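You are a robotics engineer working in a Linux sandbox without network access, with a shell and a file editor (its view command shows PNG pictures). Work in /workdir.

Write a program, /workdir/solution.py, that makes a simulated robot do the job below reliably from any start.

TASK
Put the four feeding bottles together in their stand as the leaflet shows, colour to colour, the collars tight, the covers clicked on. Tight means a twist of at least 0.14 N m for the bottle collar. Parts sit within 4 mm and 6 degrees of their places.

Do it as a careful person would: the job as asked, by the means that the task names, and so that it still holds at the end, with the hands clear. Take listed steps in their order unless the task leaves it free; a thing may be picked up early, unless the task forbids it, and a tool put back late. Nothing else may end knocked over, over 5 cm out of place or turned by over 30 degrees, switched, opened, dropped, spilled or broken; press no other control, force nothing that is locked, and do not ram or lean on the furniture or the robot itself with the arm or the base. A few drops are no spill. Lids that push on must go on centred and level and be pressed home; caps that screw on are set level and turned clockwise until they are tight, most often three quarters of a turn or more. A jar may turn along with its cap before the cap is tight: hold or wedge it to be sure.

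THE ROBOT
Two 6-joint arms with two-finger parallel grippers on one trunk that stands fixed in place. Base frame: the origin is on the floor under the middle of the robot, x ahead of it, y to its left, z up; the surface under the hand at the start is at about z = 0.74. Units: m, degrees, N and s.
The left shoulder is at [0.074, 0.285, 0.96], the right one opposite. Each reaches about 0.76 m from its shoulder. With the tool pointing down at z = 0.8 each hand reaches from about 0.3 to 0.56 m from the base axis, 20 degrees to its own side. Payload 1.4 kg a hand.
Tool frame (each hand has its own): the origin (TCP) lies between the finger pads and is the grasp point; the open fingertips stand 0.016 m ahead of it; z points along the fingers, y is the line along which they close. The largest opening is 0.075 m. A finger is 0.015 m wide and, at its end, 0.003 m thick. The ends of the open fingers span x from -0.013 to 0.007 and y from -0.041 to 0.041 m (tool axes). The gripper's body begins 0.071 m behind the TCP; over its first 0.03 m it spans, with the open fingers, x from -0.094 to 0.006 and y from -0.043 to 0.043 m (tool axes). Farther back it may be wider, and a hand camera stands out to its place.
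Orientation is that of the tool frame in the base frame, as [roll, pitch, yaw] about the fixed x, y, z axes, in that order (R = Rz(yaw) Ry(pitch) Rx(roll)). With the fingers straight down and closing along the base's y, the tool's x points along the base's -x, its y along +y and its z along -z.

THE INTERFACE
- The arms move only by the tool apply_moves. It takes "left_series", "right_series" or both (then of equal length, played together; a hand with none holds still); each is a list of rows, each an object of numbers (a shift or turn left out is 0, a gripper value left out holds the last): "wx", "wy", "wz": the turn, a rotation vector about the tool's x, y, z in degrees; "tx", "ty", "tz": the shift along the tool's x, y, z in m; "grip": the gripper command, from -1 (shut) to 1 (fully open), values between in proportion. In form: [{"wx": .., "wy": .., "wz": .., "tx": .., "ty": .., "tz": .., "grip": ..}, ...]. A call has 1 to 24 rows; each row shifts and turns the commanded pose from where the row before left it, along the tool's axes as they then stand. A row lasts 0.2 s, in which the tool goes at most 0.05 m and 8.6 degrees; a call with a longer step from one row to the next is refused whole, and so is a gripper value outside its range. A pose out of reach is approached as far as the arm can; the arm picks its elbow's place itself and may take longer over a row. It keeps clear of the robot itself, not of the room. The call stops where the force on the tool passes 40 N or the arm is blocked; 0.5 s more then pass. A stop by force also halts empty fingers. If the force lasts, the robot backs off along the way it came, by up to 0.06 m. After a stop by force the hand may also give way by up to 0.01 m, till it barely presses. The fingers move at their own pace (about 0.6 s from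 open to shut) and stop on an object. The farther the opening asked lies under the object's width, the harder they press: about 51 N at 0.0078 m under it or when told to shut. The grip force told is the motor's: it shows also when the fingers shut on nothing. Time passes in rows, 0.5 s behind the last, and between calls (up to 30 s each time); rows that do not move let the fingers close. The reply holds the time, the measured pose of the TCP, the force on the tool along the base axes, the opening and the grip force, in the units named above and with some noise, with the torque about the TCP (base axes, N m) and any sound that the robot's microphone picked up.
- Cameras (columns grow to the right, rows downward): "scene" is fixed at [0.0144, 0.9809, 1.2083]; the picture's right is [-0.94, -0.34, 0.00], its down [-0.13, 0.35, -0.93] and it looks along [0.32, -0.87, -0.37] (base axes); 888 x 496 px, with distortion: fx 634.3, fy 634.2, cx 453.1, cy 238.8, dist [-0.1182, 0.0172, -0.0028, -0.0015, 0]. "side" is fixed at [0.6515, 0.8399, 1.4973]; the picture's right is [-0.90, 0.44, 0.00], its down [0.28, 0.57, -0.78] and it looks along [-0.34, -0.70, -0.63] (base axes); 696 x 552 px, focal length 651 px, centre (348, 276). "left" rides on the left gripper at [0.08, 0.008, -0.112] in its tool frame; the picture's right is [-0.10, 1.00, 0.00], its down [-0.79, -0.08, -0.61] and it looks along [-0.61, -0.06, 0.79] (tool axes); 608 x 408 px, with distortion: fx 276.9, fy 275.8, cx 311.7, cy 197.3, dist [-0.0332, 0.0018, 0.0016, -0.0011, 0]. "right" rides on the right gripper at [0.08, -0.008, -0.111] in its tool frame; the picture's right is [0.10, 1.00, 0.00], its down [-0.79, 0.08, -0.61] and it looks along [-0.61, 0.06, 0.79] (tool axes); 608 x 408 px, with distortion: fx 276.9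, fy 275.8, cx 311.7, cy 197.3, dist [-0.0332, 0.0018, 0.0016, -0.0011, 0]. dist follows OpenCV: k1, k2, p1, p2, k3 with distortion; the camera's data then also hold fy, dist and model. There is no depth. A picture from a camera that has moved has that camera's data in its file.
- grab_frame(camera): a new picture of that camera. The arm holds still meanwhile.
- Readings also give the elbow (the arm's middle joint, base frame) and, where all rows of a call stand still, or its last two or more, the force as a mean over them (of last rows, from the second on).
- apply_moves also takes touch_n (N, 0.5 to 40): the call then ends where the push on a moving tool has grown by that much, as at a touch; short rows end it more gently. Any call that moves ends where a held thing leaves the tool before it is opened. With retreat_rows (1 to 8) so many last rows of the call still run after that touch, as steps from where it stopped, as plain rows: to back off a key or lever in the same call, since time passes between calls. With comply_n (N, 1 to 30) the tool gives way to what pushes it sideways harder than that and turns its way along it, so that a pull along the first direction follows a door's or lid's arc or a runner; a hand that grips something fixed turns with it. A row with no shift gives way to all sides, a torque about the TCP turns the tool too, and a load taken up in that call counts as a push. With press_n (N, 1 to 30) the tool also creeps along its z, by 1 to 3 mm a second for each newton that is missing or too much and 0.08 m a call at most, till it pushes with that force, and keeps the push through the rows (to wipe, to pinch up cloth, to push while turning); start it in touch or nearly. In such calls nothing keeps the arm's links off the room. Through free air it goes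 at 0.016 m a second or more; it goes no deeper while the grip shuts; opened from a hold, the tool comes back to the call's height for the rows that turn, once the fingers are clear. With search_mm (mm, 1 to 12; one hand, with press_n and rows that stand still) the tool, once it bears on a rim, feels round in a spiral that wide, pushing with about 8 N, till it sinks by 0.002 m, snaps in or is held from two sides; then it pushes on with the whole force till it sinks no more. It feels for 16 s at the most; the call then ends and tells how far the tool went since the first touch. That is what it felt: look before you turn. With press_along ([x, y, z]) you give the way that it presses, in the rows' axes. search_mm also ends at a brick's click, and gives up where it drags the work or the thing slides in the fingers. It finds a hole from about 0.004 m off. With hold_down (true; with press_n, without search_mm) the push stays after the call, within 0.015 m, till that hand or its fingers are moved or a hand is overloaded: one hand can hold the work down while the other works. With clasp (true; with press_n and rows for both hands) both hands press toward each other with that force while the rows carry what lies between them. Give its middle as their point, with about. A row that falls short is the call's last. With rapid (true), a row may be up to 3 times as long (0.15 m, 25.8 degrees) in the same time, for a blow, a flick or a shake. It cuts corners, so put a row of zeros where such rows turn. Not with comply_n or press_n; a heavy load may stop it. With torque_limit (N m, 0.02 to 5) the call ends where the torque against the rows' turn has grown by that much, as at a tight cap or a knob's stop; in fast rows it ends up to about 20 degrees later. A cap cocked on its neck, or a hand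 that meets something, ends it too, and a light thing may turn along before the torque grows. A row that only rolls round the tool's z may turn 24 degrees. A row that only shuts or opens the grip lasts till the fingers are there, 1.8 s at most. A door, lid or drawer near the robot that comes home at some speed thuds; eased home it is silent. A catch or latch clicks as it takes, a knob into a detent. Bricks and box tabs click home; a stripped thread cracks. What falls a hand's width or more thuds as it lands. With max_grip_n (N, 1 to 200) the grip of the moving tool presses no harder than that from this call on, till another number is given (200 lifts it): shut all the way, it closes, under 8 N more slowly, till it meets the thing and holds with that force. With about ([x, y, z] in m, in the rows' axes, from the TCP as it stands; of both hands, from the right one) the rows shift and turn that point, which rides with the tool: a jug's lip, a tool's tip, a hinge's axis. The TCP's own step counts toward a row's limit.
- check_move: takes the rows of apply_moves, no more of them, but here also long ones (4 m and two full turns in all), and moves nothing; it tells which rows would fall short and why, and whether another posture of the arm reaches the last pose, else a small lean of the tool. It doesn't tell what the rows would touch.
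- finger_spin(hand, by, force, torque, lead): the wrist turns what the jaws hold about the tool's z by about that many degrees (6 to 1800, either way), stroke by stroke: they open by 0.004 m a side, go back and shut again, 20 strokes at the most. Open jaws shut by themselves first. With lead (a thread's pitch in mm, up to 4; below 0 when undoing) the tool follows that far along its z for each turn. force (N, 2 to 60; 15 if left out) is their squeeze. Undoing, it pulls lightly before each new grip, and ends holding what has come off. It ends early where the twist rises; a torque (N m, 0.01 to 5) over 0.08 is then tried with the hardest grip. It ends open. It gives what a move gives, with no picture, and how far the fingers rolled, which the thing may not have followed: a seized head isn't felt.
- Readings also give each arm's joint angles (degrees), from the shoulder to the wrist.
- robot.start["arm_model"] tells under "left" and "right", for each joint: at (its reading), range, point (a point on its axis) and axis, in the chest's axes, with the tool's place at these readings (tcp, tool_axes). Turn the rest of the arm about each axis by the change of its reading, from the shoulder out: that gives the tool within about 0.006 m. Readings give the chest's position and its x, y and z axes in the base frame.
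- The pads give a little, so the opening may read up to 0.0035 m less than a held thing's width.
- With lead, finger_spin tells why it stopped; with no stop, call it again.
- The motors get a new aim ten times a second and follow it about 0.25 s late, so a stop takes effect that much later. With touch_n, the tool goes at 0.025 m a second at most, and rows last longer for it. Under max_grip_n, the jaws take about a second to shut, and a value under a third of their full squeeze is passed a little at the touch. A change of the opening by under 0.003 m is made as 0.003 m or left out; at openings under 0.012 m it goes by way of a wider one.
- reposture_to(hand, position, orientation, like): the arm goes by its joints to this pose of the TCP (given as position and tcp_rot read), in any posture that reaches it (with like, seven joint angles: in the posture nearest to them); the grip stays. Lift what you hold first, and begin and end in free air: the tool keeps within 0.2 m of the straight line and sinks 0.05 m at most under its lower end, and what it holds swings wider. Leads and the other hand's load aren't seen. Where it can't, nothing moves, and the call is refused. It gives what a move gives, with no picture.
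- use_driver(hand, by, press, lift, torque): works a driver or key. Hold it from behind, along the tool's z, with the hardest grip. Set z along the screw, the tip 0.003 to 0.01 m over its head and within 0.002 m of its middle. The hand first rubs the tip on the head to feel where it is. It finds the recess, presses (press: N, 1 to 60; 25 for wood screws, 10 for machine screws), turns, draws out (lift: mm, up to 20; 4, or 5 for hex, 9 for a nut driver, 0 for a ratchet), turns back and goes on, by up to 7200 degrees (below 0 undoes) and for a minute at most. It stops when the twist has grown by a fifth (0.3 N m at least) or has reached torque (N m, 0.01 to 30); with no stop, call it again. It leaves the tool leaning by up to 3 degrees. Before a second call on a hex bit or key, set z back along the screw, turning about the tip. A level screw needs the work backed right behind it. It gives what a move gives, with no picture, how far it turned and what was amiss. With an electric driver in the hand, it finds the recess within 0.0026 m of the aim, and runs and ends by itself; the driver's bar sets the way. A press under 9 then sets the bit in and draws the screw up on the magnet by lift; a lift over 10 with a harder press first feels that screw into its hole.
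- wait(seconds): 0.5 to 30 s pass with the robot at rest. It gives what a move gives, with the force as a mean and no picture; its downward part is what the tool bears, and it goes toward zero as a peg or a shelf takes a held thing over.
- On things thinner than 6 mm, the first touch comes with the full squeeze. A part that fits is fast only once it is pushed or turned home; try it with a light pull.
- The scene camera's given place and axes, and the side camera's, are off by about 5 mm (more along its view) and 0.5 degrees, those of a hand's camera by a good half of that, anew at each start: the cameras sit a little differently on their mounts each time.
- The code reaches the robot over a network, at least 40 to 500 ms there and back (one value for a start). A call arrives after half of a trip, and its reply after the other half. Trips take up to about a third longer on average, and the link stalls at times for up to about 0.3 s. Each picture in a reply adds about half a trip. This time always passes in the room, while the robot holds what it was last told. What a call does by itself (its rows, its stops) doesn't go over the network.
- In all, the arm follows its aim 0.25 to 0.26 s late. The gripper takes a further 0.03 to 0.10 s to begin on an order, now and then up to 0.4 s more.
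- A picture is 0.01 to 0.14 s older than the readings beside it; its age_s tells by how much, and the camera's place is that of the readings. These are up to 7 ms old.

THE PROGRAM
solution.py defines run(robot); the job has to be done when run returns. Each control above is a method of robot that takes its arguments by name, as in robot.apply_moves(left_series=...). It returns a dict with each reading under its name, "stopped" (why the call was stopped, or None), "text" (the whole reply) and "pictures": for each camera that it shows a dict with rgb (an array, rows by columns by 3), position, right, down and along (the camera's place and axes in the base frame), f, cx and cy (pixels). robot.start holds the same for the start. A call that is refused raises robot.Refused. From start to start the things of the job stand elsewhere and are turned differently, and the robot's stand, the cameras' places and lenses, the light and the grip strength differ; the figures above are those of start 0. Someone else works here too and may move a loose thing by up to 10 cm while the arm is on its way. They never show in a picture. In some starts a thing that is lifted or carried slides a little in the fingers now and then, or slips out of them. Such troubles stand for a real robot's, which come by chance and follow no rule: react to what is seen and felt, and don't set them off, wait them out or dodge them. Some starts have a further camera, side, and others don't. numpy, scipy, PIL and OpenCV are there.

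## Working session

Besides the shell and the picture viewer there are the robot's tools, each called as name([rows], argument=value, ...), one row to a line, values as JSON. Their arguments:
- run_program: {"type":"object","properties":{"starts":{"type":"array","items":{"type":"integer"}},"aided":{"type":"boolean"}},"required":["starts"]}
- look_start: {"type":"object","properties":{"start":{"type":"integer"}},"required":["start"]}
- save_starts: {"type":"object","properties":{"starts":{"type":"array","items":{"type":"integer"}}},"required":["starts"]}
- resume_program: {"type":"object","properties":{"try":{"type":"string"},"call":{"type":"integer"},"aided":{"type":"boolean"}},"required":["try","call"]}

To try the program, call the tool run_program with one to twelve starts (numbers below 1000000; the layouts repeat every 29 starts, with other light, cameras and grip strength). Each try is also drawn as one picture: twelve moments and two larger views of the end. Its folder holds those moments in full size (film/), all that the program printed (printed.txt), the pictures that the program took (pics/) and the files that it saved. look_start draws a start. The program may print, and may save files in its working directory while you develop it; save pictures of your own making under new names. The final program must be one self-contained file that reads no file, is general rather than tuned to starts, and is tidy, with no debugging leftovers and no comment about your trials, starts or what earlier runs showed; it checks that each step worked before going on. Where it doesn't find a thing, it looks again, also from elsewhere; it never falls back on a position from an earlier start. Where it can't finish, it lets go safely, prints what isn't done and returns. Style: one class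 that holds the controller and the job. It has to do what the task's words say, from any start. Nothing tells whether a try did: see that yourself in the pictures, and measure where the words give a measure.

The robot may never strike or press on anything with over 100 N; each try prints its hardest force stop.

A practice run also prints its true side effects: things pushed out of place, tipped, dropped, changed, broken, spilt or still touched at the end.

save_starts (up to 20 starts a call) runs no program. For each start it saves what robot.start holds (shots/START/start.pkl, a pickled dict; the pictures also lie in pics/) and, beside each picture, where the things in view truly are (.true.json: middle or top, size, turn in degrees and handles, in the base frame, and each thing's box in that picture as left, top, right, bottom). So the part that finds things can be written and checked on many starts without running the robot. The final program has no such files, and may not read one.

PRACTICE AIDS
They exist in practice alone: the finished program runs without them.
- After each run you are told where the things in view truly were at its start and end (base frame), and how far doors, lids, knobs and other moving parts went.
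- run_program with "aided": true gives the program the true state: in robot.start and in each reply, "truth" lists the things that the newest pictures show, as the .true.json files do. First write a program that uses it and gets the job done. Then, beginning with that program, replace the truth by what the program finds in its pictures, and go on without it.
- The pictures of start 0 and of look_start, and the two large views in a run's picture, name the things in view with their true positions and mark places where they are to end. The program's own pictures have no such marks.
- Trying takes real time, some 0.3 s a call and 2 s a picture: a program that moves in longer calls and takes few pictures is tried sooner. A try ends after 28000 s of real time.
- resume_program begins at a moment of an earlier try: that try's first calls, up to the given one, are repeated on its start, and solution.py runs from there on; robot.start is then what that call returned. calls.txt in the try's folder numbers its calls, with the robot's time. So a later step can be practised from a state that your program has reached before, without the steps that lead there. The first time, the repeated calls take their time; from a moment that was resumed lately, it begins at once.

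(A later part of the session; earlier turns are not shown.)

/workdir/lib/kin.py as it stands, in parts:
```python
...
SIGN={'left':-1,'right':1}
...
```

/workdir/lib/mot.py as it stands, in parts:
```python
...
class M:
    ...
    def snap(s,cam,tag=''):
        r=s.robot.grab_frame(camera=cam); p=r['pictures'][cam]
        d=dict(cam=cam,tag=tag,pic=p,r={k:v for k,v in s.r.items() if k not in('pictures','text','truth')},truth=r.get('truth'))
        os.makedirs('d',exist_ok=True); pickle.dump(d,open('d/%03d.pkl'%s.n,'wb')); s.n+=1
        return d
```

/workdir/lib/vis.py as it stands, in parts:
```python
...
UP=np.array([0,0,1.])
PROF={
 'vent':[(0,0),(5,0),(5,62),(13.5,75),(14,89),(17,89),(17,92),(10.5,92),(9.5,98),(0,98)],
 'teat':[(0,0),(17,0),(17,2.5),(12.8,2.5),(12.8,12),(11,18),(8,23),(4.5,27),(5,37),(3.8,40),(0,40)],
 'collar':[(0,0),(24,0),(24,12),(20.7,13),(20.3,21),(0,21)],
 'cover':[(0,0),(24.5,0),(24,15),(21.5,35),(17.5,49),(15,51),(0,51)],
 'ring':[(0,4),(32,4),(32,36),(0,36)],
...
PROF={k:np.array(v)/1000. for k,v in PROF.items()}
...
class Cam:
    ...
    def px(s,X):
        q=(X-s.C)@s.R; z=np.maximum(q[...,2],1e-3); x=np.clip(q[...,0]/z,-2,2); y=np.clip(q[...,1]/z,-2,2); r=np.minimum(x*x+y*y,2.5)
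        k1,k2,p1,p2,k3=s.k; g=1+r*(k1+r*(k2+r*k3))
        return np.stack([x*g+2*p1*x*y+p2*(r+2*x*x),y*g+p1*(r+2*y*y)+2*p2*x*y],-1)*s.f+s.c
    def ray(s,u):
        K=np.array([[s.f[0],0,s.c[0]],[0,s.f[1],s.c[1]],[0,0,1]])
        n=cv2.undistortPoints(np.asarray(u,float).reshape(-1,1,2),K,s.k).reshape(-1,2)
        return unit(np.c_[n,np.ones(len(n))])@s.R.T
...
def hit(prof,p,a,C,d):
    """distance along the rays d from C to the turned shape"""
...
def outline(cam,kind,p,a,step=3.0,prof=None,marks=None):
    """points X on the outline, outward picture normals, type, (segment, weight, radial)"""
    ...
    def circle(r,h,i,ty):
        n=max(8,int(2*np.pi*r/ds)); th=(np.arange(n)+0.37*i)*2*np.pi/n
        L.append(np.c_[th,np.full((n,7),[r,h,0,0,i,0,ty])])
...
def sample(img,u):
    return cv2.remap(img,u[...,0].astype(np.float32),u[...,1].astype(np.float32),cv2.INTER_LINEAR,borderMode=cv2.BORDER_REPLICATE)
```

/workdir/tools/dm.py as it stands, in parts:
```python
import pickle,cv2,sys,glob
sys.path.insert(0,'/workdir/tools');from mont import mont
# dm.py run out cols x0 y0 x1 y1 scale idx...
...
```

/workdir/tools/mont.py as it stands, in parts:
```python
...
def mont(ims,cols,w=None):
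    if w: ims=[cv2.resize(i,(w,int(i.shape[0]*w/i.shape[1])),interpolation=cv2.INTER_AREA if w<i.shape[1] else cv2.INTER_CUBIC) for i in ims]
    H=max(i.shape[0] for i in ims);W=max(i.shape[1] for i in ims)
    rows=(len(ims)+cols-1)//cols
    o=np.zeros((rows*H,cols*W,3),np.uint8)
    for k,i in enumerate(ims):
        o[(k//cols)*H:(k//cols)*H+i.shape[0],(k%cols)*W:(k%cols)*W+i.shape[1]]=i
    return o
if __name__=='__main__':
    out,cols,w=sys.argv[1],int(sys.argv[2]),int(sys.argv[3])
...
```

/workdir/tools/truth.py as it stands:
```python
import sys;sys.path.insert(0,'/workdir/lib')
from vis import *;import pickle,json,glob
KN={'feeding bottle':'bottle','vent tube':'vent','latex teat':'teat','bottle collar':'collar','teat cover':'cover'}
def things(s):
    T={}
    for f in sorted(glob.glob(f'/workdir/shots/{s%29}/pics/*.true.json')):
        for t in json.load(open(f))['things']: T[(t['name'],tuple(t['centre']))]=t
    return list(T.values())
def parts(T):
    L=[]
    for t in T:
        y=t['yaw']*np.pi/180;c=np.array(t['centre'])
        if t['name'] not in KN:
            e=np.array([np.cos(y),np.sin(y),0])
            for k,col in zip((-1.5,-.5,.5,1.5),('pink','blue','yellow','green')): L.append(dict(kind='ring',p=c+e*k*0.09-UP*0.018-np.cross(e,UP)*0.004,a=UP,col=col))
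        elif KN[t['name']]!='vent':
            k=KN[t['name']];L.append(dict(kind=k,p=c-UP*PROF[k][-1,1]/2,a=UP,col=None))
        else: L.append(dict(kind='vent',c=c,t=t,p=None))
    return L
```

View /workdir/v/a.png

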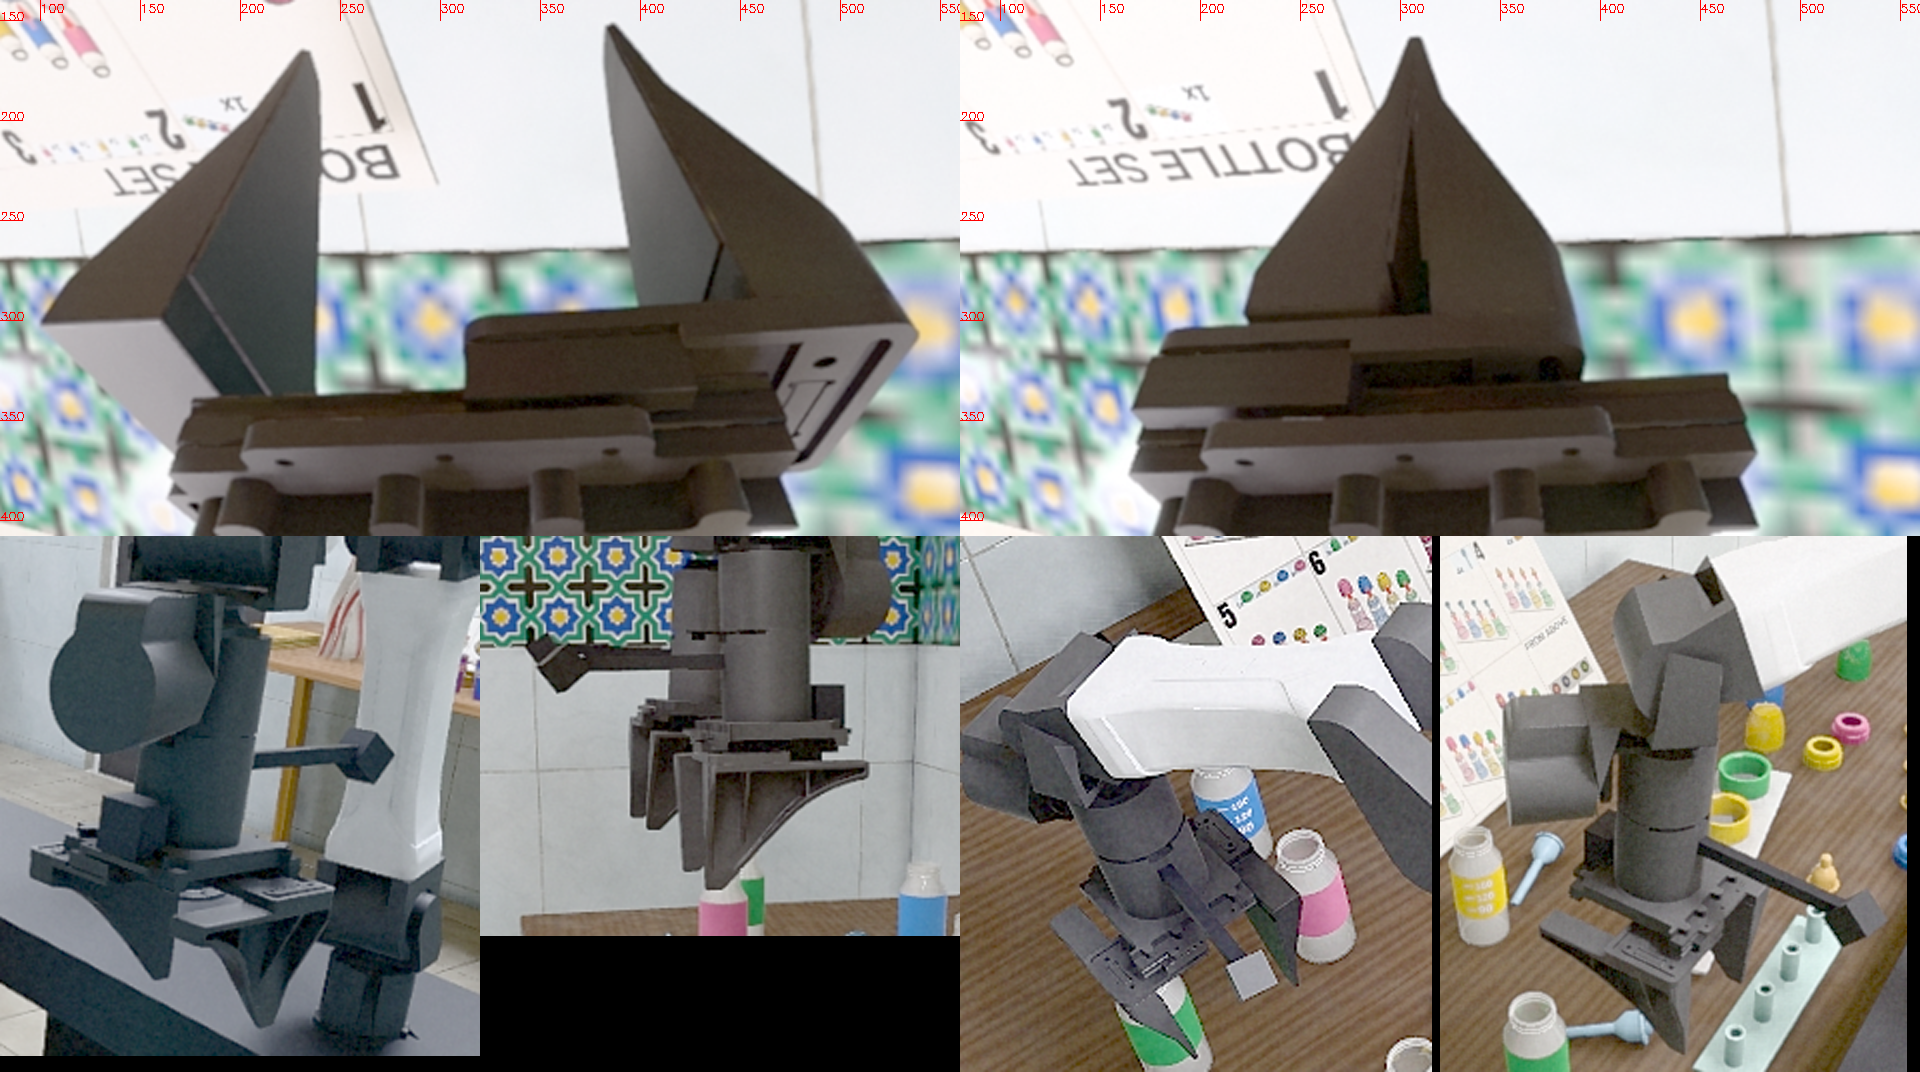

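```bash
cd /workdir; cat >> lib/vis.py <<'E'
def ramp(x,a,b): return np.clip((x-a)/(b-a),0,1)
BANDS={ # hue from, to; saturation from, to; least chroma; least value
 'pink':(305,350,.22,2,22,0),'blue':(198,235,.52,2,22,0),'yellow':(42,66,.5,2,32,0),'green':(100,156,.36,2,20,0),
 'teat':(30,42.5,.36,2,48,0),'vent':(186,224,.11,.56,14,65),'mint':(135,186,.07,.38,10,70)}
def classes(rgb):
    hsv=cv2.cvtColor(cv2.GaussianBlur(rgb.astype(np.float32),(0,0),0.7),cv2.COLOR_RGB2HSV)
    h,s,v=hsv[...,0],hsv[...,1],hsv[...,2]; c=s*v; out={}
    for k,(h0,h1,s0,s1,cm,vm) in BANDS.items():
        w=(h1-h0)/8
        out[k]=ramp(h,h0-w,h0+w)*ramp(h,h1+w,h1-w)*ramp(s,s0*.8,s0*1.2)*ramp(s,s1*1.15,s1*.85)*ramp(c,cm*.7,cm*1.3)*ramp(v,vm*.8-1,vm*1.2)
    out['white']=ramp(s,.3,.17)*ramp(v,75,115); out['value']=v
    return out
def edges(cam,o,col,L,kind):
    if not hasattr(cam,'cl'): cam.cl=classes(cam.rgb); cam.img=cam.rgb.astype(np.float32)
    S=np.arange(-L-3,L+3.01,.5); U=o['u'][:,None]+S[:,None]*o['n'][:,None]
    P=sample(cam.cl[col],U); I=sample(cam.img,U); ty=o['ty']
    if kind=='bottle': P=np.where((ty==0)[:,None],np.minimum(1,P+sample(cam.cl['white'],U)),P)
    if (ty==1).any():
        Q=P*I.max(2); Q=np.minimum(1,1.5*(Q/(Q.max(1,keepdims=True)+10))**2); P=np.where((ty==1)[:,None],Q,P)
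    n=len(S)-12; sc=sum(P[:,6-k:6-k+n]-P[:,6+k:6+k+n] for k in(2,3,4,5))/4
    i=(sc*(1-.3*(S[6:-6]/L)**2)).argmax(1); r=np.arange(len(i)); score=sc[r,i]; i=i+6
    dl=(I[r,i-4]+I[r,i-5]-I[r,i+4]-I[r,i+5])/2; con=np.linalg.norm(dl,axis=1)+1e-6
    y=np.einsum('nsc,nc->ns',I,dl/con[:,None]); g=np.zeros_like(y); g[:,2:-2]=y[:,:-4]+y[:,1:-3]-y[:,3:-1]-y[:,4:]
    j=i-3+g[r[:,None],i[:,None]+np.arange(-3,4)].argmax(1); a,b,c=g[r,j-1],g[r,j],g[r,j+1]
    s=S[j]+.25*np.clip((a-c)/np.minimum(a-2*b+c,-1e-6),-1,1)
    ok=(score>.35)&(con>18)&(b>=a)&(b>=c)
    return s,ok,np.clip(con/60,0,1),np.sign(dl.sum(1))
E
cat > tools/calib.py <<'E'
import sys;sys.path.insert(0,'/workdir/tools')
from truth import *
from kin import *
import vis
def colour(L,st):
    cams=[Cam(st['pictures'][c]) for c in('side','scene')]
    for o in L:
        if o['kind']=='teat':o['col']='teat'
        if o['kind']=='vent':o['col']='vent'
        if o.get('col') is None:
            sc={c:0 for c in('pink','blue','yellow','green')}
            for cam in cams:
                cl=classes(cam.rgb);ol=outline(cam,o['kind'],o['p'],UP)
                if len(ol['u']):
                    for c in sc: sc[c]+=sample(cl[c],(ol['u']-4*ol['n'])[None]).mean()
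            o['col']=max(sc,key=sc.get)
def handmask(cams):
    v=np.max([c.rgb.max(2) for c in cams],0);m=np.median([c.rgb.max(2).astype(float)-c.rgb.min(2) for c in cams],0)
    M=np.zeros(v.shape,np.uint8);M[290:]=1
    for P in([(232,150),(246,170),(246,340),(60,340),(95,275)],[(378,143),(392,143),(505,235),(550,310),(385,340)]):
        P=np.array(P)
        if cams[0].name=='right': P=np.c_[623-P[:,0],P[:,1]]
        cv2.fillPoly(M,[P],1)
    return cv2.dilate(M,np.ones((9,9)))
def visible(cam,L,o,ol):
    ok=np.ones(len(ol['u']),bool)
    if cam.mask is not None: ok&=cam.mask[ol['u'][:,1].astype(int),ol['u'][:,0].astype(int)]==0
    for q in L:
        if q is not o and q['p'] is not None and np.linalg.norm(q['p']-o['p'])<.25 and len(ok): ok&=~(hit(PROF[q['kind']],q['p'],q['a'],cam.C,ol['d'])<ol['dist'])
    return ok
def coarse(cam,L):
    cam.cl=classes(cam.rgb);cam.img=cam.rgb.astype(np.float32);R0=cam.R;best=(-1,)
    O=[(o,outline(cam,o['kind'],o['p'],o['a'],5)) for o in L if o['p'] is not None]
    cl={k:cv2.GaussianBlur(v*(1-cam.mask),(0,0),2) for k,v in cam.cl.items()}
    W=np.mgrid[-8:8.1:.6,-8:8.1:.6,-7:7.1:1.4].reshape(3,-1).T*np.pi/180;Rs=Rot.from_rotvec(W).as_matrix();sc=np.zeros(len(W))
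    for o,ol in O:
        ok=visible(cam,L,o,ol)&((ol['ty']>1) if o['kind']=='bottle' else (ol['ty']==0))
        if ok.sum()<4: continue
        for sg in(-1,1):
            d=cam.ray(ol['u'][ok]+sg*3*ol['n'][ok])[::2]@R0
            u=cam.px(cam.C+np.einsum('ni,wij->wnj',d,Rs)@R0.T)
            sc-=sg*sample(cl[o['col']],u).sum(1)
    cam.R=R0@Rs[sc.argmax()]
def measure(cam,L,rng):
    out=[]
    for k,o in enumerate(L):
        if o['p'] is None or np.linalg.norm(o['p']-cam.C)>.6: continue
        ol=outline(cam,o['kind'],o['p'],o['a'])
        if len(ol['u'])<8: continue
        s,ok,w,pol=edges(cam,ol,o['col'],rng,o['kind']);vi=visible(cam,L,o,ol);ok&=vi
        if ok.sum()<max(8,.4*vi.sum()): continue
        m={a:b[ok] for a,b in ol.items()};m.update(s=s[ok],wt=w[ok],pol=pol[ok],k=k);out.append(m)
    return out
def fitcam(cam,L):
    for rng in(8,6,4,3,2,2):
        M=measure(cam,L,rng)
        if len(M)<2: return None
        J=np.vstack([np.c_[-m['g'],-np.cross(m['X']-cam.C,m['g'])] for m in M]);s=np.concatenate([m['s'] for m in M]);x=np.zeros(6)
        for it in range(4):
            w=1/(1+((s-J@x)/(rng/3))**2);x=np.linalg.solve(J.T@(J*w[:,None])+np.diag([1e4]*3+[1e2]*3),J.T@(w*s))
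        cam.C=cam.C+x[:3];cam.R=Rot.from_rotvec(x[3:]).as_matrix()@cam.R
    return M
def draw(cam,M,k=2):
    im=cv2.resize(cam.rgb[...,::-1],None,fx=k,fy=k,interpolation=cv2.INTER_CUBIC)
    for m in M:
        for u,n,s in zip(m['u'],m['n'],m['s']):
            cv2.circle(im,tuple(np.round((u+.5)*k-.5).astype(int)),1,(0,0,255),-1)
            cv2.circle(im,tuple(np.round((u+n*s+.5)*k-.5).astype(int)),0,(0,255,0),-1)
    return im
def load(runs,s):
    st=pickle.load(open(f'/workdir/shots/{s}/start.pkl','rb'));L=parts(things(s));colour(L,st);cams=[]
    for run in runs:
        for f in sorted(glob.glob(run+'/d/*.pkl')):
            d=pickle.load(open(f,'rb'))
            if d['cam'] in SIGN and d['r'][d['cam']+'_finger_gap']>.07: c=Cam(d['pic']);c.name=d['cam'];c.r=d['r'];c.C0=c.C.copy();c.R0=c.R.copy();c.f_=f;cams.append(c)
    for h in SIGN:
        m=handmask([c for c in cams if c.name==h])
        for c in cams:
            if c.name==h:c.mask=m
    return L,cams
if __name__=='__main__':
    from mont import mont
    out={}
    for s,runs in((0,['runs/004_start0','runs/005_start0']),(3,['runs/004_start3']),(8,['runs/004_start8'])):
        L,cams=load(runs,s);ims=[]
        for c in cams:
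            coarse(c,L);M=fitcam(c,L);c.ok=M is not None
            if M:
                c.rms=np.sqrt(np.mean(np.concatenate([m['s'] for m in M])**2));c.nm=len(M)
                if s==0:ims.append(draw(c,M)[:600])
            del c.cl,c.img
        print(s,[(c.nm,round(c.rms,2)) if c.ok else None for c in cams])
        if s==0: cv2.imwrite('v/a.png',mont(ims[2:42:5],2,960))
        out[s]=(L,cams)
    pickle.dump(out,open('cal1.pkl','wb'))
E
time python3 tools/calib.py 2>&1 | sed 's/np.float64//g'
```

```text
0 [(3, (0.95)), (5, (0.99)), (6, (1.1)), (6, (1.21)), (6, (1.29)), (7, (1.1)), (8, (1.24)), (7, (1.24)), (7, (1.13)), (4, (0.94)), None, (7, (1.11)), (3, (1.01)), (6, (1.18)), (4, (0.99)), (4, (1.01)), (4, (1.24)), (4, (1.05)), (6, (1.16)), (6, (1.08)), (4, (1.26)), None, (5, (0.86)), (9, (1.15)), (3, (1.29)), (8, (1.19)), (3, (0.41)), (3, (1.12)), (5, (1.26)), (7, (1.01)), (6, (1.09)), (6, (0.99)), (4, (1.26)), (4, (0.98)), (6, (0.6)), (7, (1.13)), (5, (1.26)), (5, (1.28)), (7, (0.84)), (6, (1.49)), (9, (0.98)), (4, (1.41)), (7, (0.99)), (6, (1.12)), (5, (0.89)), (2, (0.81)), (2, (0.7)), (4, (0.87)), (5, (1.27)), (3, (1.22)), (5, (1.21)), (3, (1.58)), None, None, (4, (1.06)), None, None]
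3 [(3, (1.01)), (8, (1.19)), (7, (1.19)), (6, (1.17)), (6, (1.32)), (7, (0.96)), (11, (1.16)), (11, (1.16)), (8, (1.27)), (8, (1.08)), (3, (1.29)), (9, (1.29)), (6, (1.15)), (8, (1.05)), (4, (1.15)), (9, (1.23)), (7, (1.14)), (6, (1.17)), (10, (1.25)), (8, (1.23)), (8, (1.13)), (4, (1.09)), (6, (0.74)), (6, (1.04)), (4, (0.86)), (9, (1.29)), (4, (0.48)), (4, (1.18)), (7, (1.22)), (4, (0.92)), (6, (1.13)), (6, (1.22)), (4, (0.89)), (5, (1.19)), (3, (0.57)), (10, (1.07)), (9, (1.19)), (7, (1.21)), (6, (1.15)), (10, (1.22)), (5, (0.72)), (7, (1.02)), (7, (1.06)), (9, (1.01))]
8 [(4, (0.9)), (9, (1.2)), (7, (1.16)), (5, (1.22)), (6, (1.48)), (5, (0.89)), (9, (1.2)), (10, (1.21)), (8, (1.28)), (8, (1.13)), (4, (0.87)), (10, (1.24)), (8, (1.13)), (9, (1.26)), (4, (0.94)), (6, (1.21)), (7, (1.08)), (5, (1.07)), (9, (1.49)), (8, (1.29)), (8, (1.23)), (7, (0.85)), None, (9, (1.18)), (3, (0.98)), (9, (1.15)), (6, (0.47)), (4, (1.24)), (5, (1.31)), (3, (0.89)), (6, (1.44)), (7, (1.36)), (6, (1.26)), (5, (1.22)), (2, (0.27)), (9, (1.02)), (8, (1.32)), (4, (0.98)), (7, (1.14)), (7, (1.18)), (5, (0.94)), (6, (1.24)), (6, (1.16)), (5, (1.07))]
real	0m43.720s
user	0m43.014s
sys	0m1.405s
```

View /workdir/v/a.png

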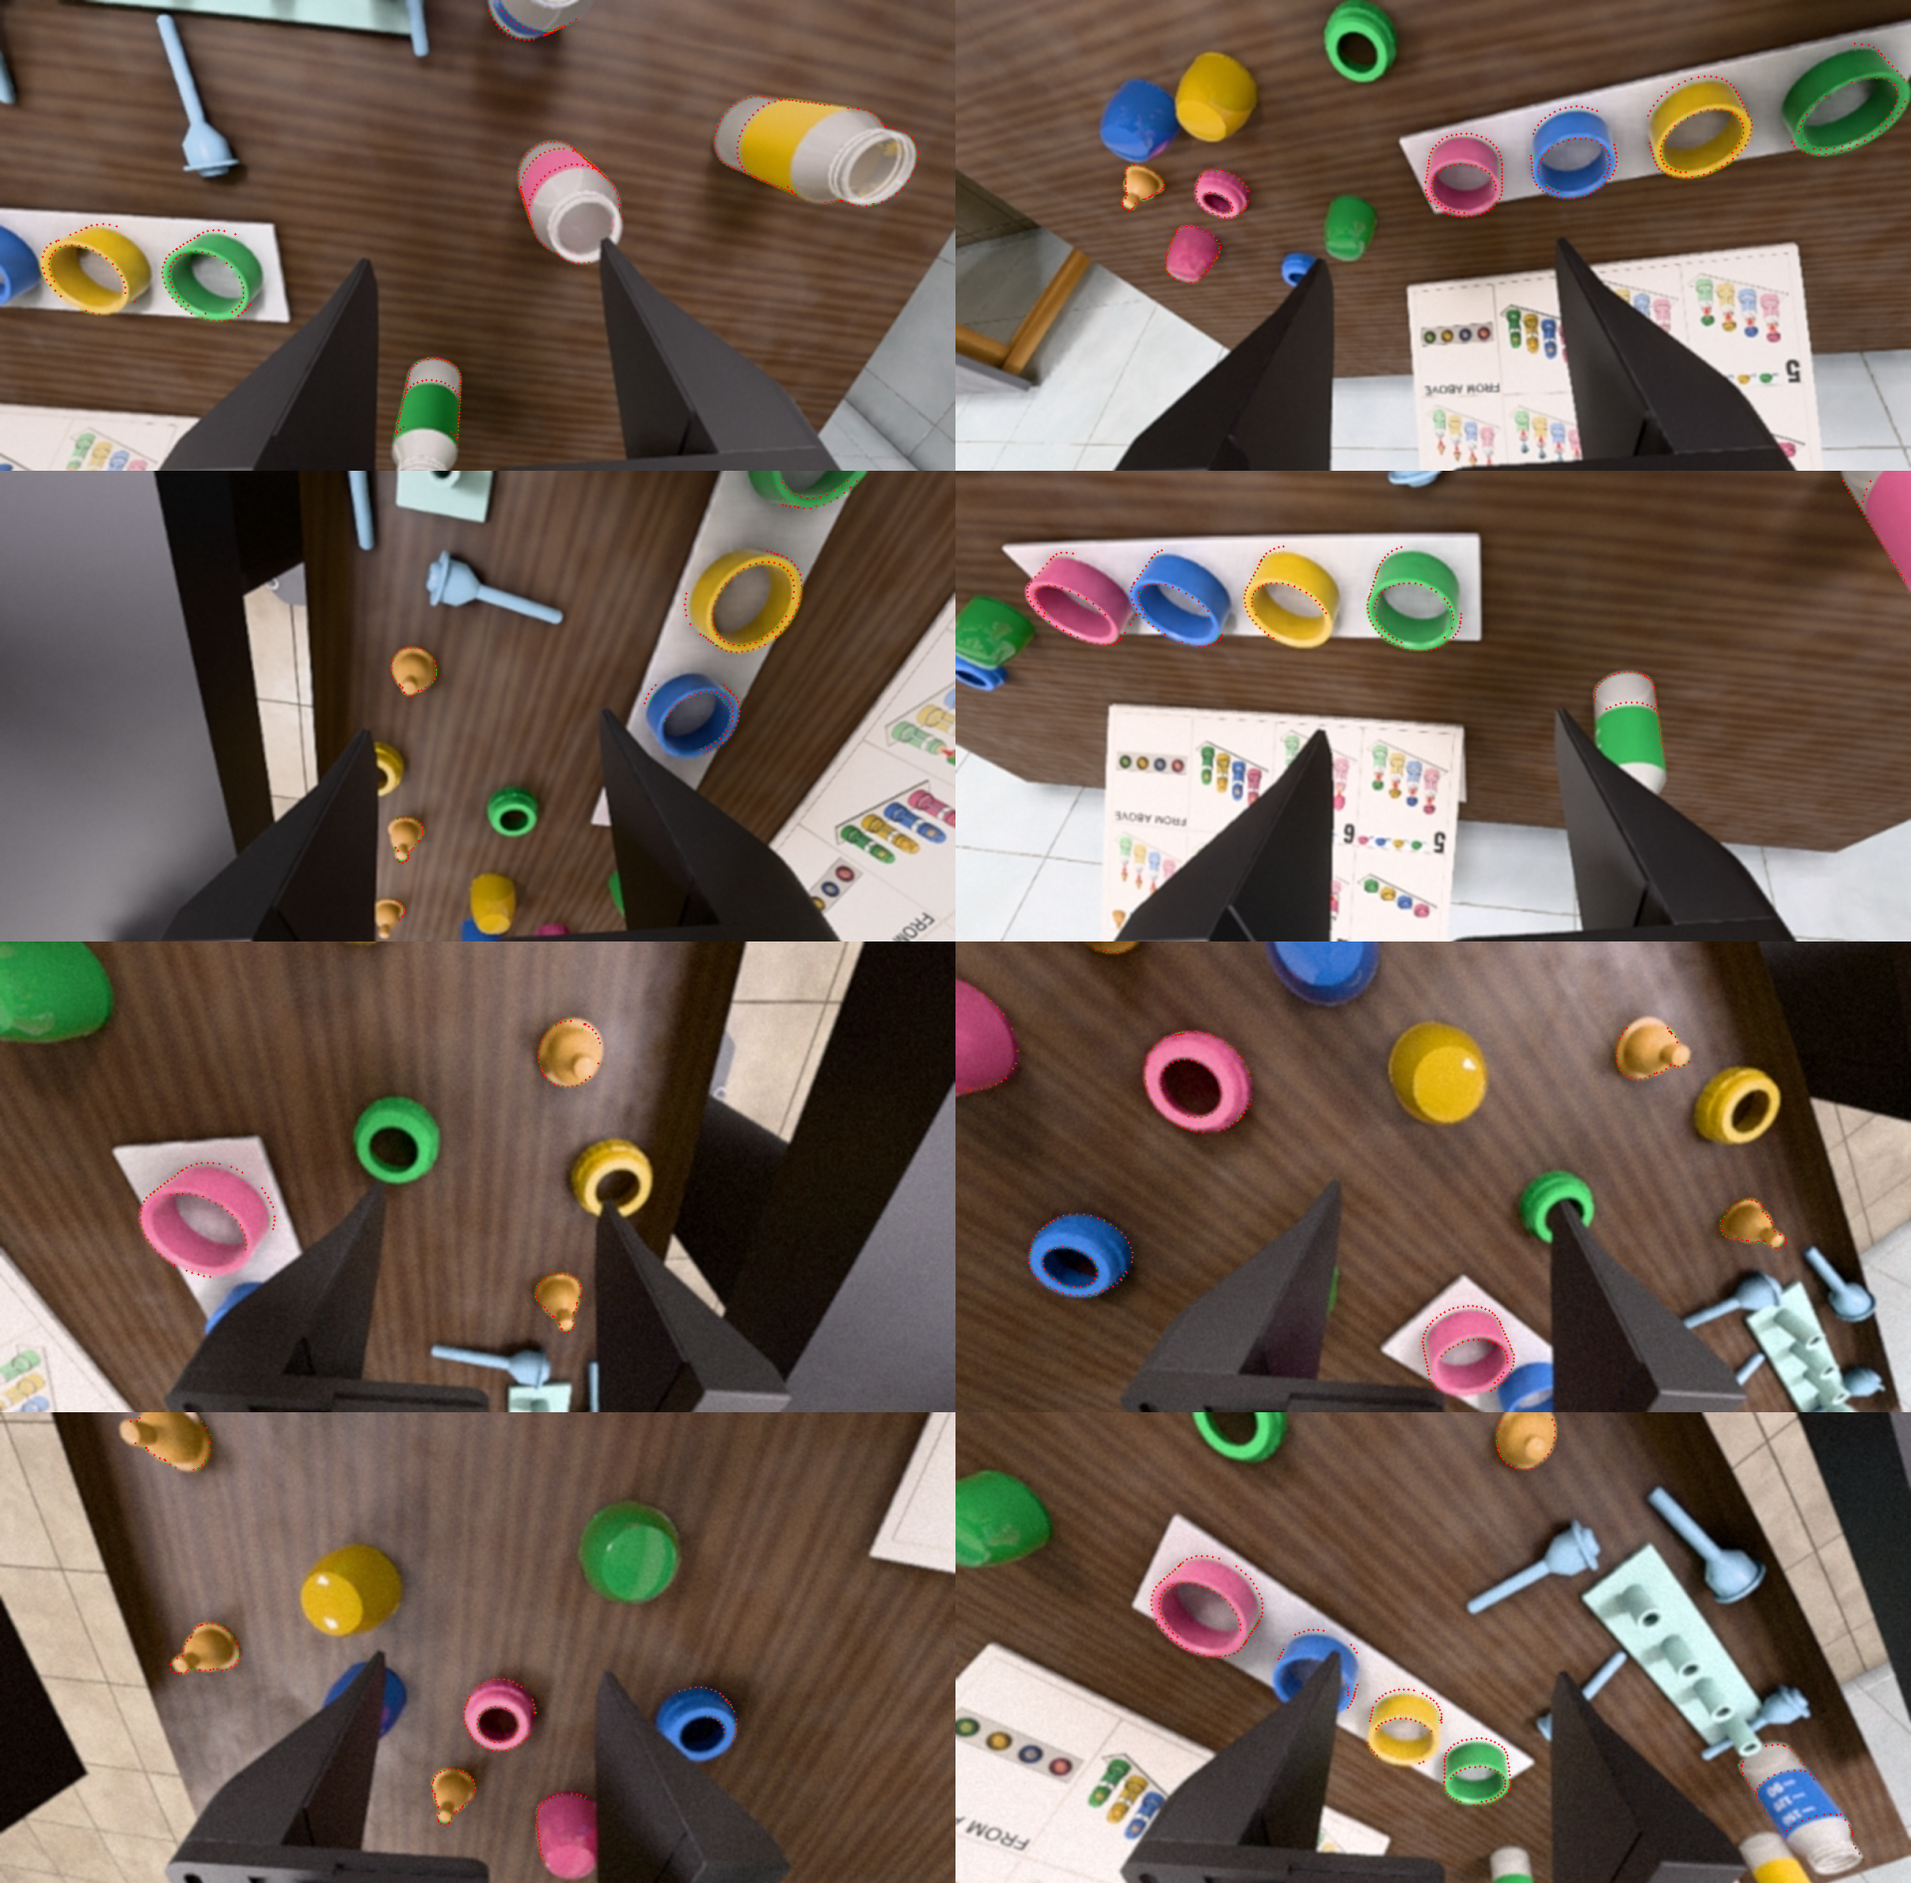

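```bash
cd /workdir; cat > tools/bundle.py <<'E'
from calib import *
import scipy.sparse as sp, scipy.sparse.linalg as spl
data=pickle.load(open('cal1.pkl','rb'))
PROF['ring'][:2,1]=0.008; MARKS['bottle']=[(.025,.039,'label'),(.025,.09,'label')]
for s,(L,cams) in data.items():
    cams[:]=[c for c in cams if c.ok]
    for c in cams: c.cl={k:v.astype(np.float32) for k,v in classes(c.rgb).items() if k=='vent'}
    for o in L:
        if o['kind']=='vent':
            best=(-1,)
            for y in np.arange(0,360,4)*D:
                t=o['t']['tilt']*D;a=np.array([np.sin(t)*np.cos(y),np.sin(t)*np.sin(y),np.cos(t)]);p=o['c']-a*.049
                X=np.array([p+a*h for h in np.arange(.005,.09,.01)]+[p+a*.082+k*np.cross(a,UP)*.01 for k in(-1,1,-1,1)])
                sc=sum(sample(c.cl['vent'],c.px(X)[None]).sum() for c in cams)
                if sc>best[0]:best=(sc,p,a)
            o['p'],o['a']=best[1:];print(o['t']['yaw'],np.arctan2(o['a'][1],o['a'][0])/D)
        o['p0']=o['p'].copy()
    for c in cams: del c.cl
P0={k:v.copy() for k,v in PROF.items()}
for it,rng in enumerate((6,4,3,3,2,2,2)):
    idx={};n=0
    def ix(key,m):
        global n
        if key not in idx: idx[key]=n;n+=m
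        return idx[key]
    R=[];Cc=[];V=[];S=[];W=[];row=0;KK=[]
    def add(cols,vals,N):
        R.append(np.repeat(np.arange(row,row+N),vals.shape[1]));Cc.append(np.broadcast_to(cols,vals.shape).ravel());V.append(vals.ravel())
    for s,(L,cams) in data.items():
        for ci,c in enumerate(cams):
            c.M=measure(c,L,rng);del c.cl,c.img
            for m in c.M:
                o=L[m['k']];N=len(m['s']);g=m['g'];k=o['kind']
                add(ix((s,'c',ci),6)+np.arange(6),np.c_[-g,-np.cross(m['X']-c.C,g)],N)
                add(ix((s,'o',m['k']),6)+np.arange(6),np.c_[g,np.cross(m['X']-o['p'],g)],N)
                b=ix(k,2*(len(PROF[k])+3));gr=(g*m['rad']).sum(1);gh=g@o['a'];w=m['w'];sg=m['seg']
                add(b+2*sg[:,None]+np.arange(4),np.c_[gr*(1-w),gh*(1-w),gr*w,gh*w],N)
                add(ix((s,'b',c.name),2)+np.arange(2),np.c_[m['pol'],np.ones(N)],N)
                S.append(m['s']);W.append(m['wt']);row+=N;KK+=[k]*N
    J=sp.csr_matrix((np.concatenate(V),(np.concatenate(R),np.concatenate(Cc))),shape=(row,n));S=np.concatenate(S);W=np.concatenate(W);KK=np.array(KK)
    pw=np.zeros(n);pm=np.zeros(n)
    for key,b in idx.items():
        if isinstance(key,str):
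            m=len(PROF[key]);pw[b:b+2*(m+3)]=1/.001**2;pm[b:b+2*m]=(P0[key]-PROF[key]).ravel()
            if key!='ring': pw[b+3]=1/1e-5**2
            pw[b+2*m-3]=1/1e-4**2
        elif key[1]=='c': pw[b:b+6]=[1e3]*3+[1e2]*3
        elif key[1]=='b': pw[b:b+2]=1
        else:
            o=data[key[0]][0][key[2]];v=o['kind']=='vent'
            pw[b:b+6]=([1/.002**2]*3+[1/.03**2]*3) if v else [1/(.003 if o['kind']=='ring' else .00005)**2]*2+[1e12]*4;pm[b:b+3]=o['p0']-o['p']
    x=np.zeros(n)
    for k in range(4):
        w=W/(1+((S-J@x)/(rng/4))**2)/.5**2
        x=spl.spsolve((J.T@sp.diags(w)@J+sp.diags(pw)).tocsc(),J.T@(w*S)+pw*pm)
    e=S-J@x;print(it,{k:round(float(np.median(np.abs(e[KK==k]))*1.48),2) for k in PROF})
    for key,b in idx.items():
        if isinstance(key,str):
            m=len(PROF[key]);PROF[key]+=x[b:b+2*m].reshape(-1,2);PROF[key][0,1]=PROF[key][1,1];PROF[key][-1,1]=PROF[key][-2,1];PROF[key][[0,-1],0]=0
            if key in MARKS: MARKS[key]=[(r+x[b+2*(m+j)],h+x[b+2*(m+j)+1],t) for j,(r,h,t) in enumerate(MARKS[key])]
        elif key[1]=='c': c=data[key[0]][1][key[2]];c.C=c.C+x[b:b+3];c.R=Rot.from_rotvec(x[b+3:b+6]).as_matrix()@c.R
        elif key[1]=='o': o=data[key[0]][0][key[2]];o['p']=o['p']+x[b:b+3];o['a']=Rot.from_rotvec(x[b+3:b+6]).apply(o['a'])
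        elif it==6: print(key,x[b:b+2].round(2))
for k in PROF: print(k,(PROF[k]*1000).round(1).tolist(),[(round(r*1000,1),round(h*1000,1)) for r,h,t in MARKS.get(k,[])])
for s,(L,cams) in data.items():
    P=np.array([o['p'] for o in L if o['kind']=='ring']);print(np.linalg.norm(np.diff(P,axis=0),axis=1).round(4),P.mean(0).round(4),(P-[o['p0'] for o in L if o['kind']=='ring']).round(4)[:,:2].tolist())
    for o in L:
        if o['kind']=='vent':print(o['p'].round(4),(o['p']+.098*o['a']).round(4))
pickle.dump((data,PROF,MARKS),open('cal2.pkl','wb'))
E
time python3 tools/bundle.py 2>&1 | sed 's/np.float64//g'
```

```text
105.0 12.0
-76.0 -171.99999999999997
-99.0 172.0
-172.0 96.0
-65.0 -156.0
-34.0 72.0
-49.0 -140.0
-61.0 -152.0
-26.0 68.0
91.0 0.0
-65.0 -156.0
20.0 -72.00000000000001
0 {'vent': 0.34, 'teat': 0.32, 'collar': 0.25, 'cover': 0.4, 'ring': 0.27, 'bottle': 0.25}
1 {'vent': 0.26, 'teat': 0.24, 'collar': 0.23, 'cover': 0.35, 'ring': 0.23, 'bottle': 0.21}
2 {'vent': 0.23, 'teat': 0.23, 'collar': 0.23, 'cover': 0.31, 'ring': 0.22, 'bottle': 0.21}
3 {'vent': 0.23, 'teat': 0.22, 'collar': 0.23, 'cover': 0.3, 'ring': 0.22, 'bottle': 0.2}
4 {'vent': 0.22, 'teat': 0.22, 'collar': 0.22, 'cover': 0.28, 'ring': 0.21, 'bottle': 0.2}
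5 {'vent': 0.22, 'teat': 0.22, 'collar': 0.22, 'cover': 0.27, 'ring': 0.21, 'bottle': 0.2}
6 {'vent': 0.22, 'teat': 0.22, 'collar': 0.22, 'cover': 0.26, 'ring': 0.21, 'bottle': 0.2}
(0, 'b', 'left') [ 0.24 -0.21]
(0, 'b', 'right') [ 0.28 -0.18]
(3, 'b', 'left') [ 0.16 -0.18]
(3, 'b', 'right') [ 0.12 -0.18]
(8, 'b', 'left') [ 0.18 -0.18]
(8, 'b', 'right') [ 0.2  -0.21]
vent [[0.0, 0.0], [4.4, 0.0], [4.6, 63.1], [13.4, 75.3], [13.5, 88.8], [17.1, 89.2], [17.3, 91.4], [11.3, 91.8], [7.2, 97.1], [0.0, 97.1]] []
teat [[0.0, 0.0], [16.7, 0.0], [17.4, 2.1], [14.6, 2.6], [13.6, 14.4], [11.6, 18.9], [10.0, 21.5], [6.4, 27.0], [5.2, 37.5], [2.4, 39.9], [0.0, 39.9]] []
collar [[0.0, -0.0], [23.8, -0.0], [24.1, 10.3], [22.5, 13.9], [20.0, 21.1], [0.0, 21.1]] [((13.8), (21.0))]
cover [[0.0, 0.0], [24.7, 0.0], [24.6, 23.6], [21.6, 37.5], [17.0, 49.1], [13.7, 50.9], [0.0, 50.9]] []
ring [[0.0, 6.5], [30.6, 6.5], [31.1, 35.7], [0.0, 35.7]] [((25.9), (33.2))]
bottle [[0.0, 0.0], [20.4, 0.0], [25.1, 4.5], [25.3, 94.6], [17.5, 109.0], [18.5, 113.2], [17.9, 122.8], [17.3, 123.6], [0.0, 123.6]] [((25.3), (39.4)), ((24.9), (93.5))]
[0.0901 0.09   0.09  ] [0.4812 0.0072 0.74  ] [[-0.0008, 0.0002], [-0.0001, 0.0003], [0.0005, 0.0004], [0.001, 0.0004]]
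[0.3034 0.1335 0.7446] [0.398  0.1554 0.7577]
[0.3079 0.2959 0.752 ] [0.2126 0.2738 0.7569]
[0.3617 0.0143 0.7439] [0.266  0.0301 0.7579]
[0.224  0.0379 0.744 ] [0.2113 0.134  0.7582]
[0.0899 0.09   0.09  ] [0.4442 0.038  0.74  ] [[0.0006, -0.0002], [0.0004, -0.0001], [0.0001, -0.0001], [-0.0003, -0.0001]]
[0.464  0.3752 0.7439] [0.376  0.3345 0.7583]
[0.3096 0.1422 0.7521] [0.343  0.2342 0.7572]
[0.3025 0.3868 0.7441] [0.2297 0.3227 0.7583]
[0.2866 0.2402 0.7525] [0.2011 0.1925 0.7573]
[0.09 0.09 0.09] [0.5198 0.0439 0.74  ] [[0.0008, 0.0], [0.0002, -0.0], [-0.0004, -0.0], [-0.0012, -0.0]]
[0.3903 0.1554 0.7522] [0.4317 0.2441 0.7573]
[0.5715 0.1566 0.7442] [0.6684 0.159  0.7583]
[0.3724 0.1662 0.7521] [0.2839 0.1245 0.7569]
[0.6113 0.2952 0.7444] [0.6441 0.2039 0.7583]
real	0m42.261s
user	0m41.146s
sys	0m1.582s
```

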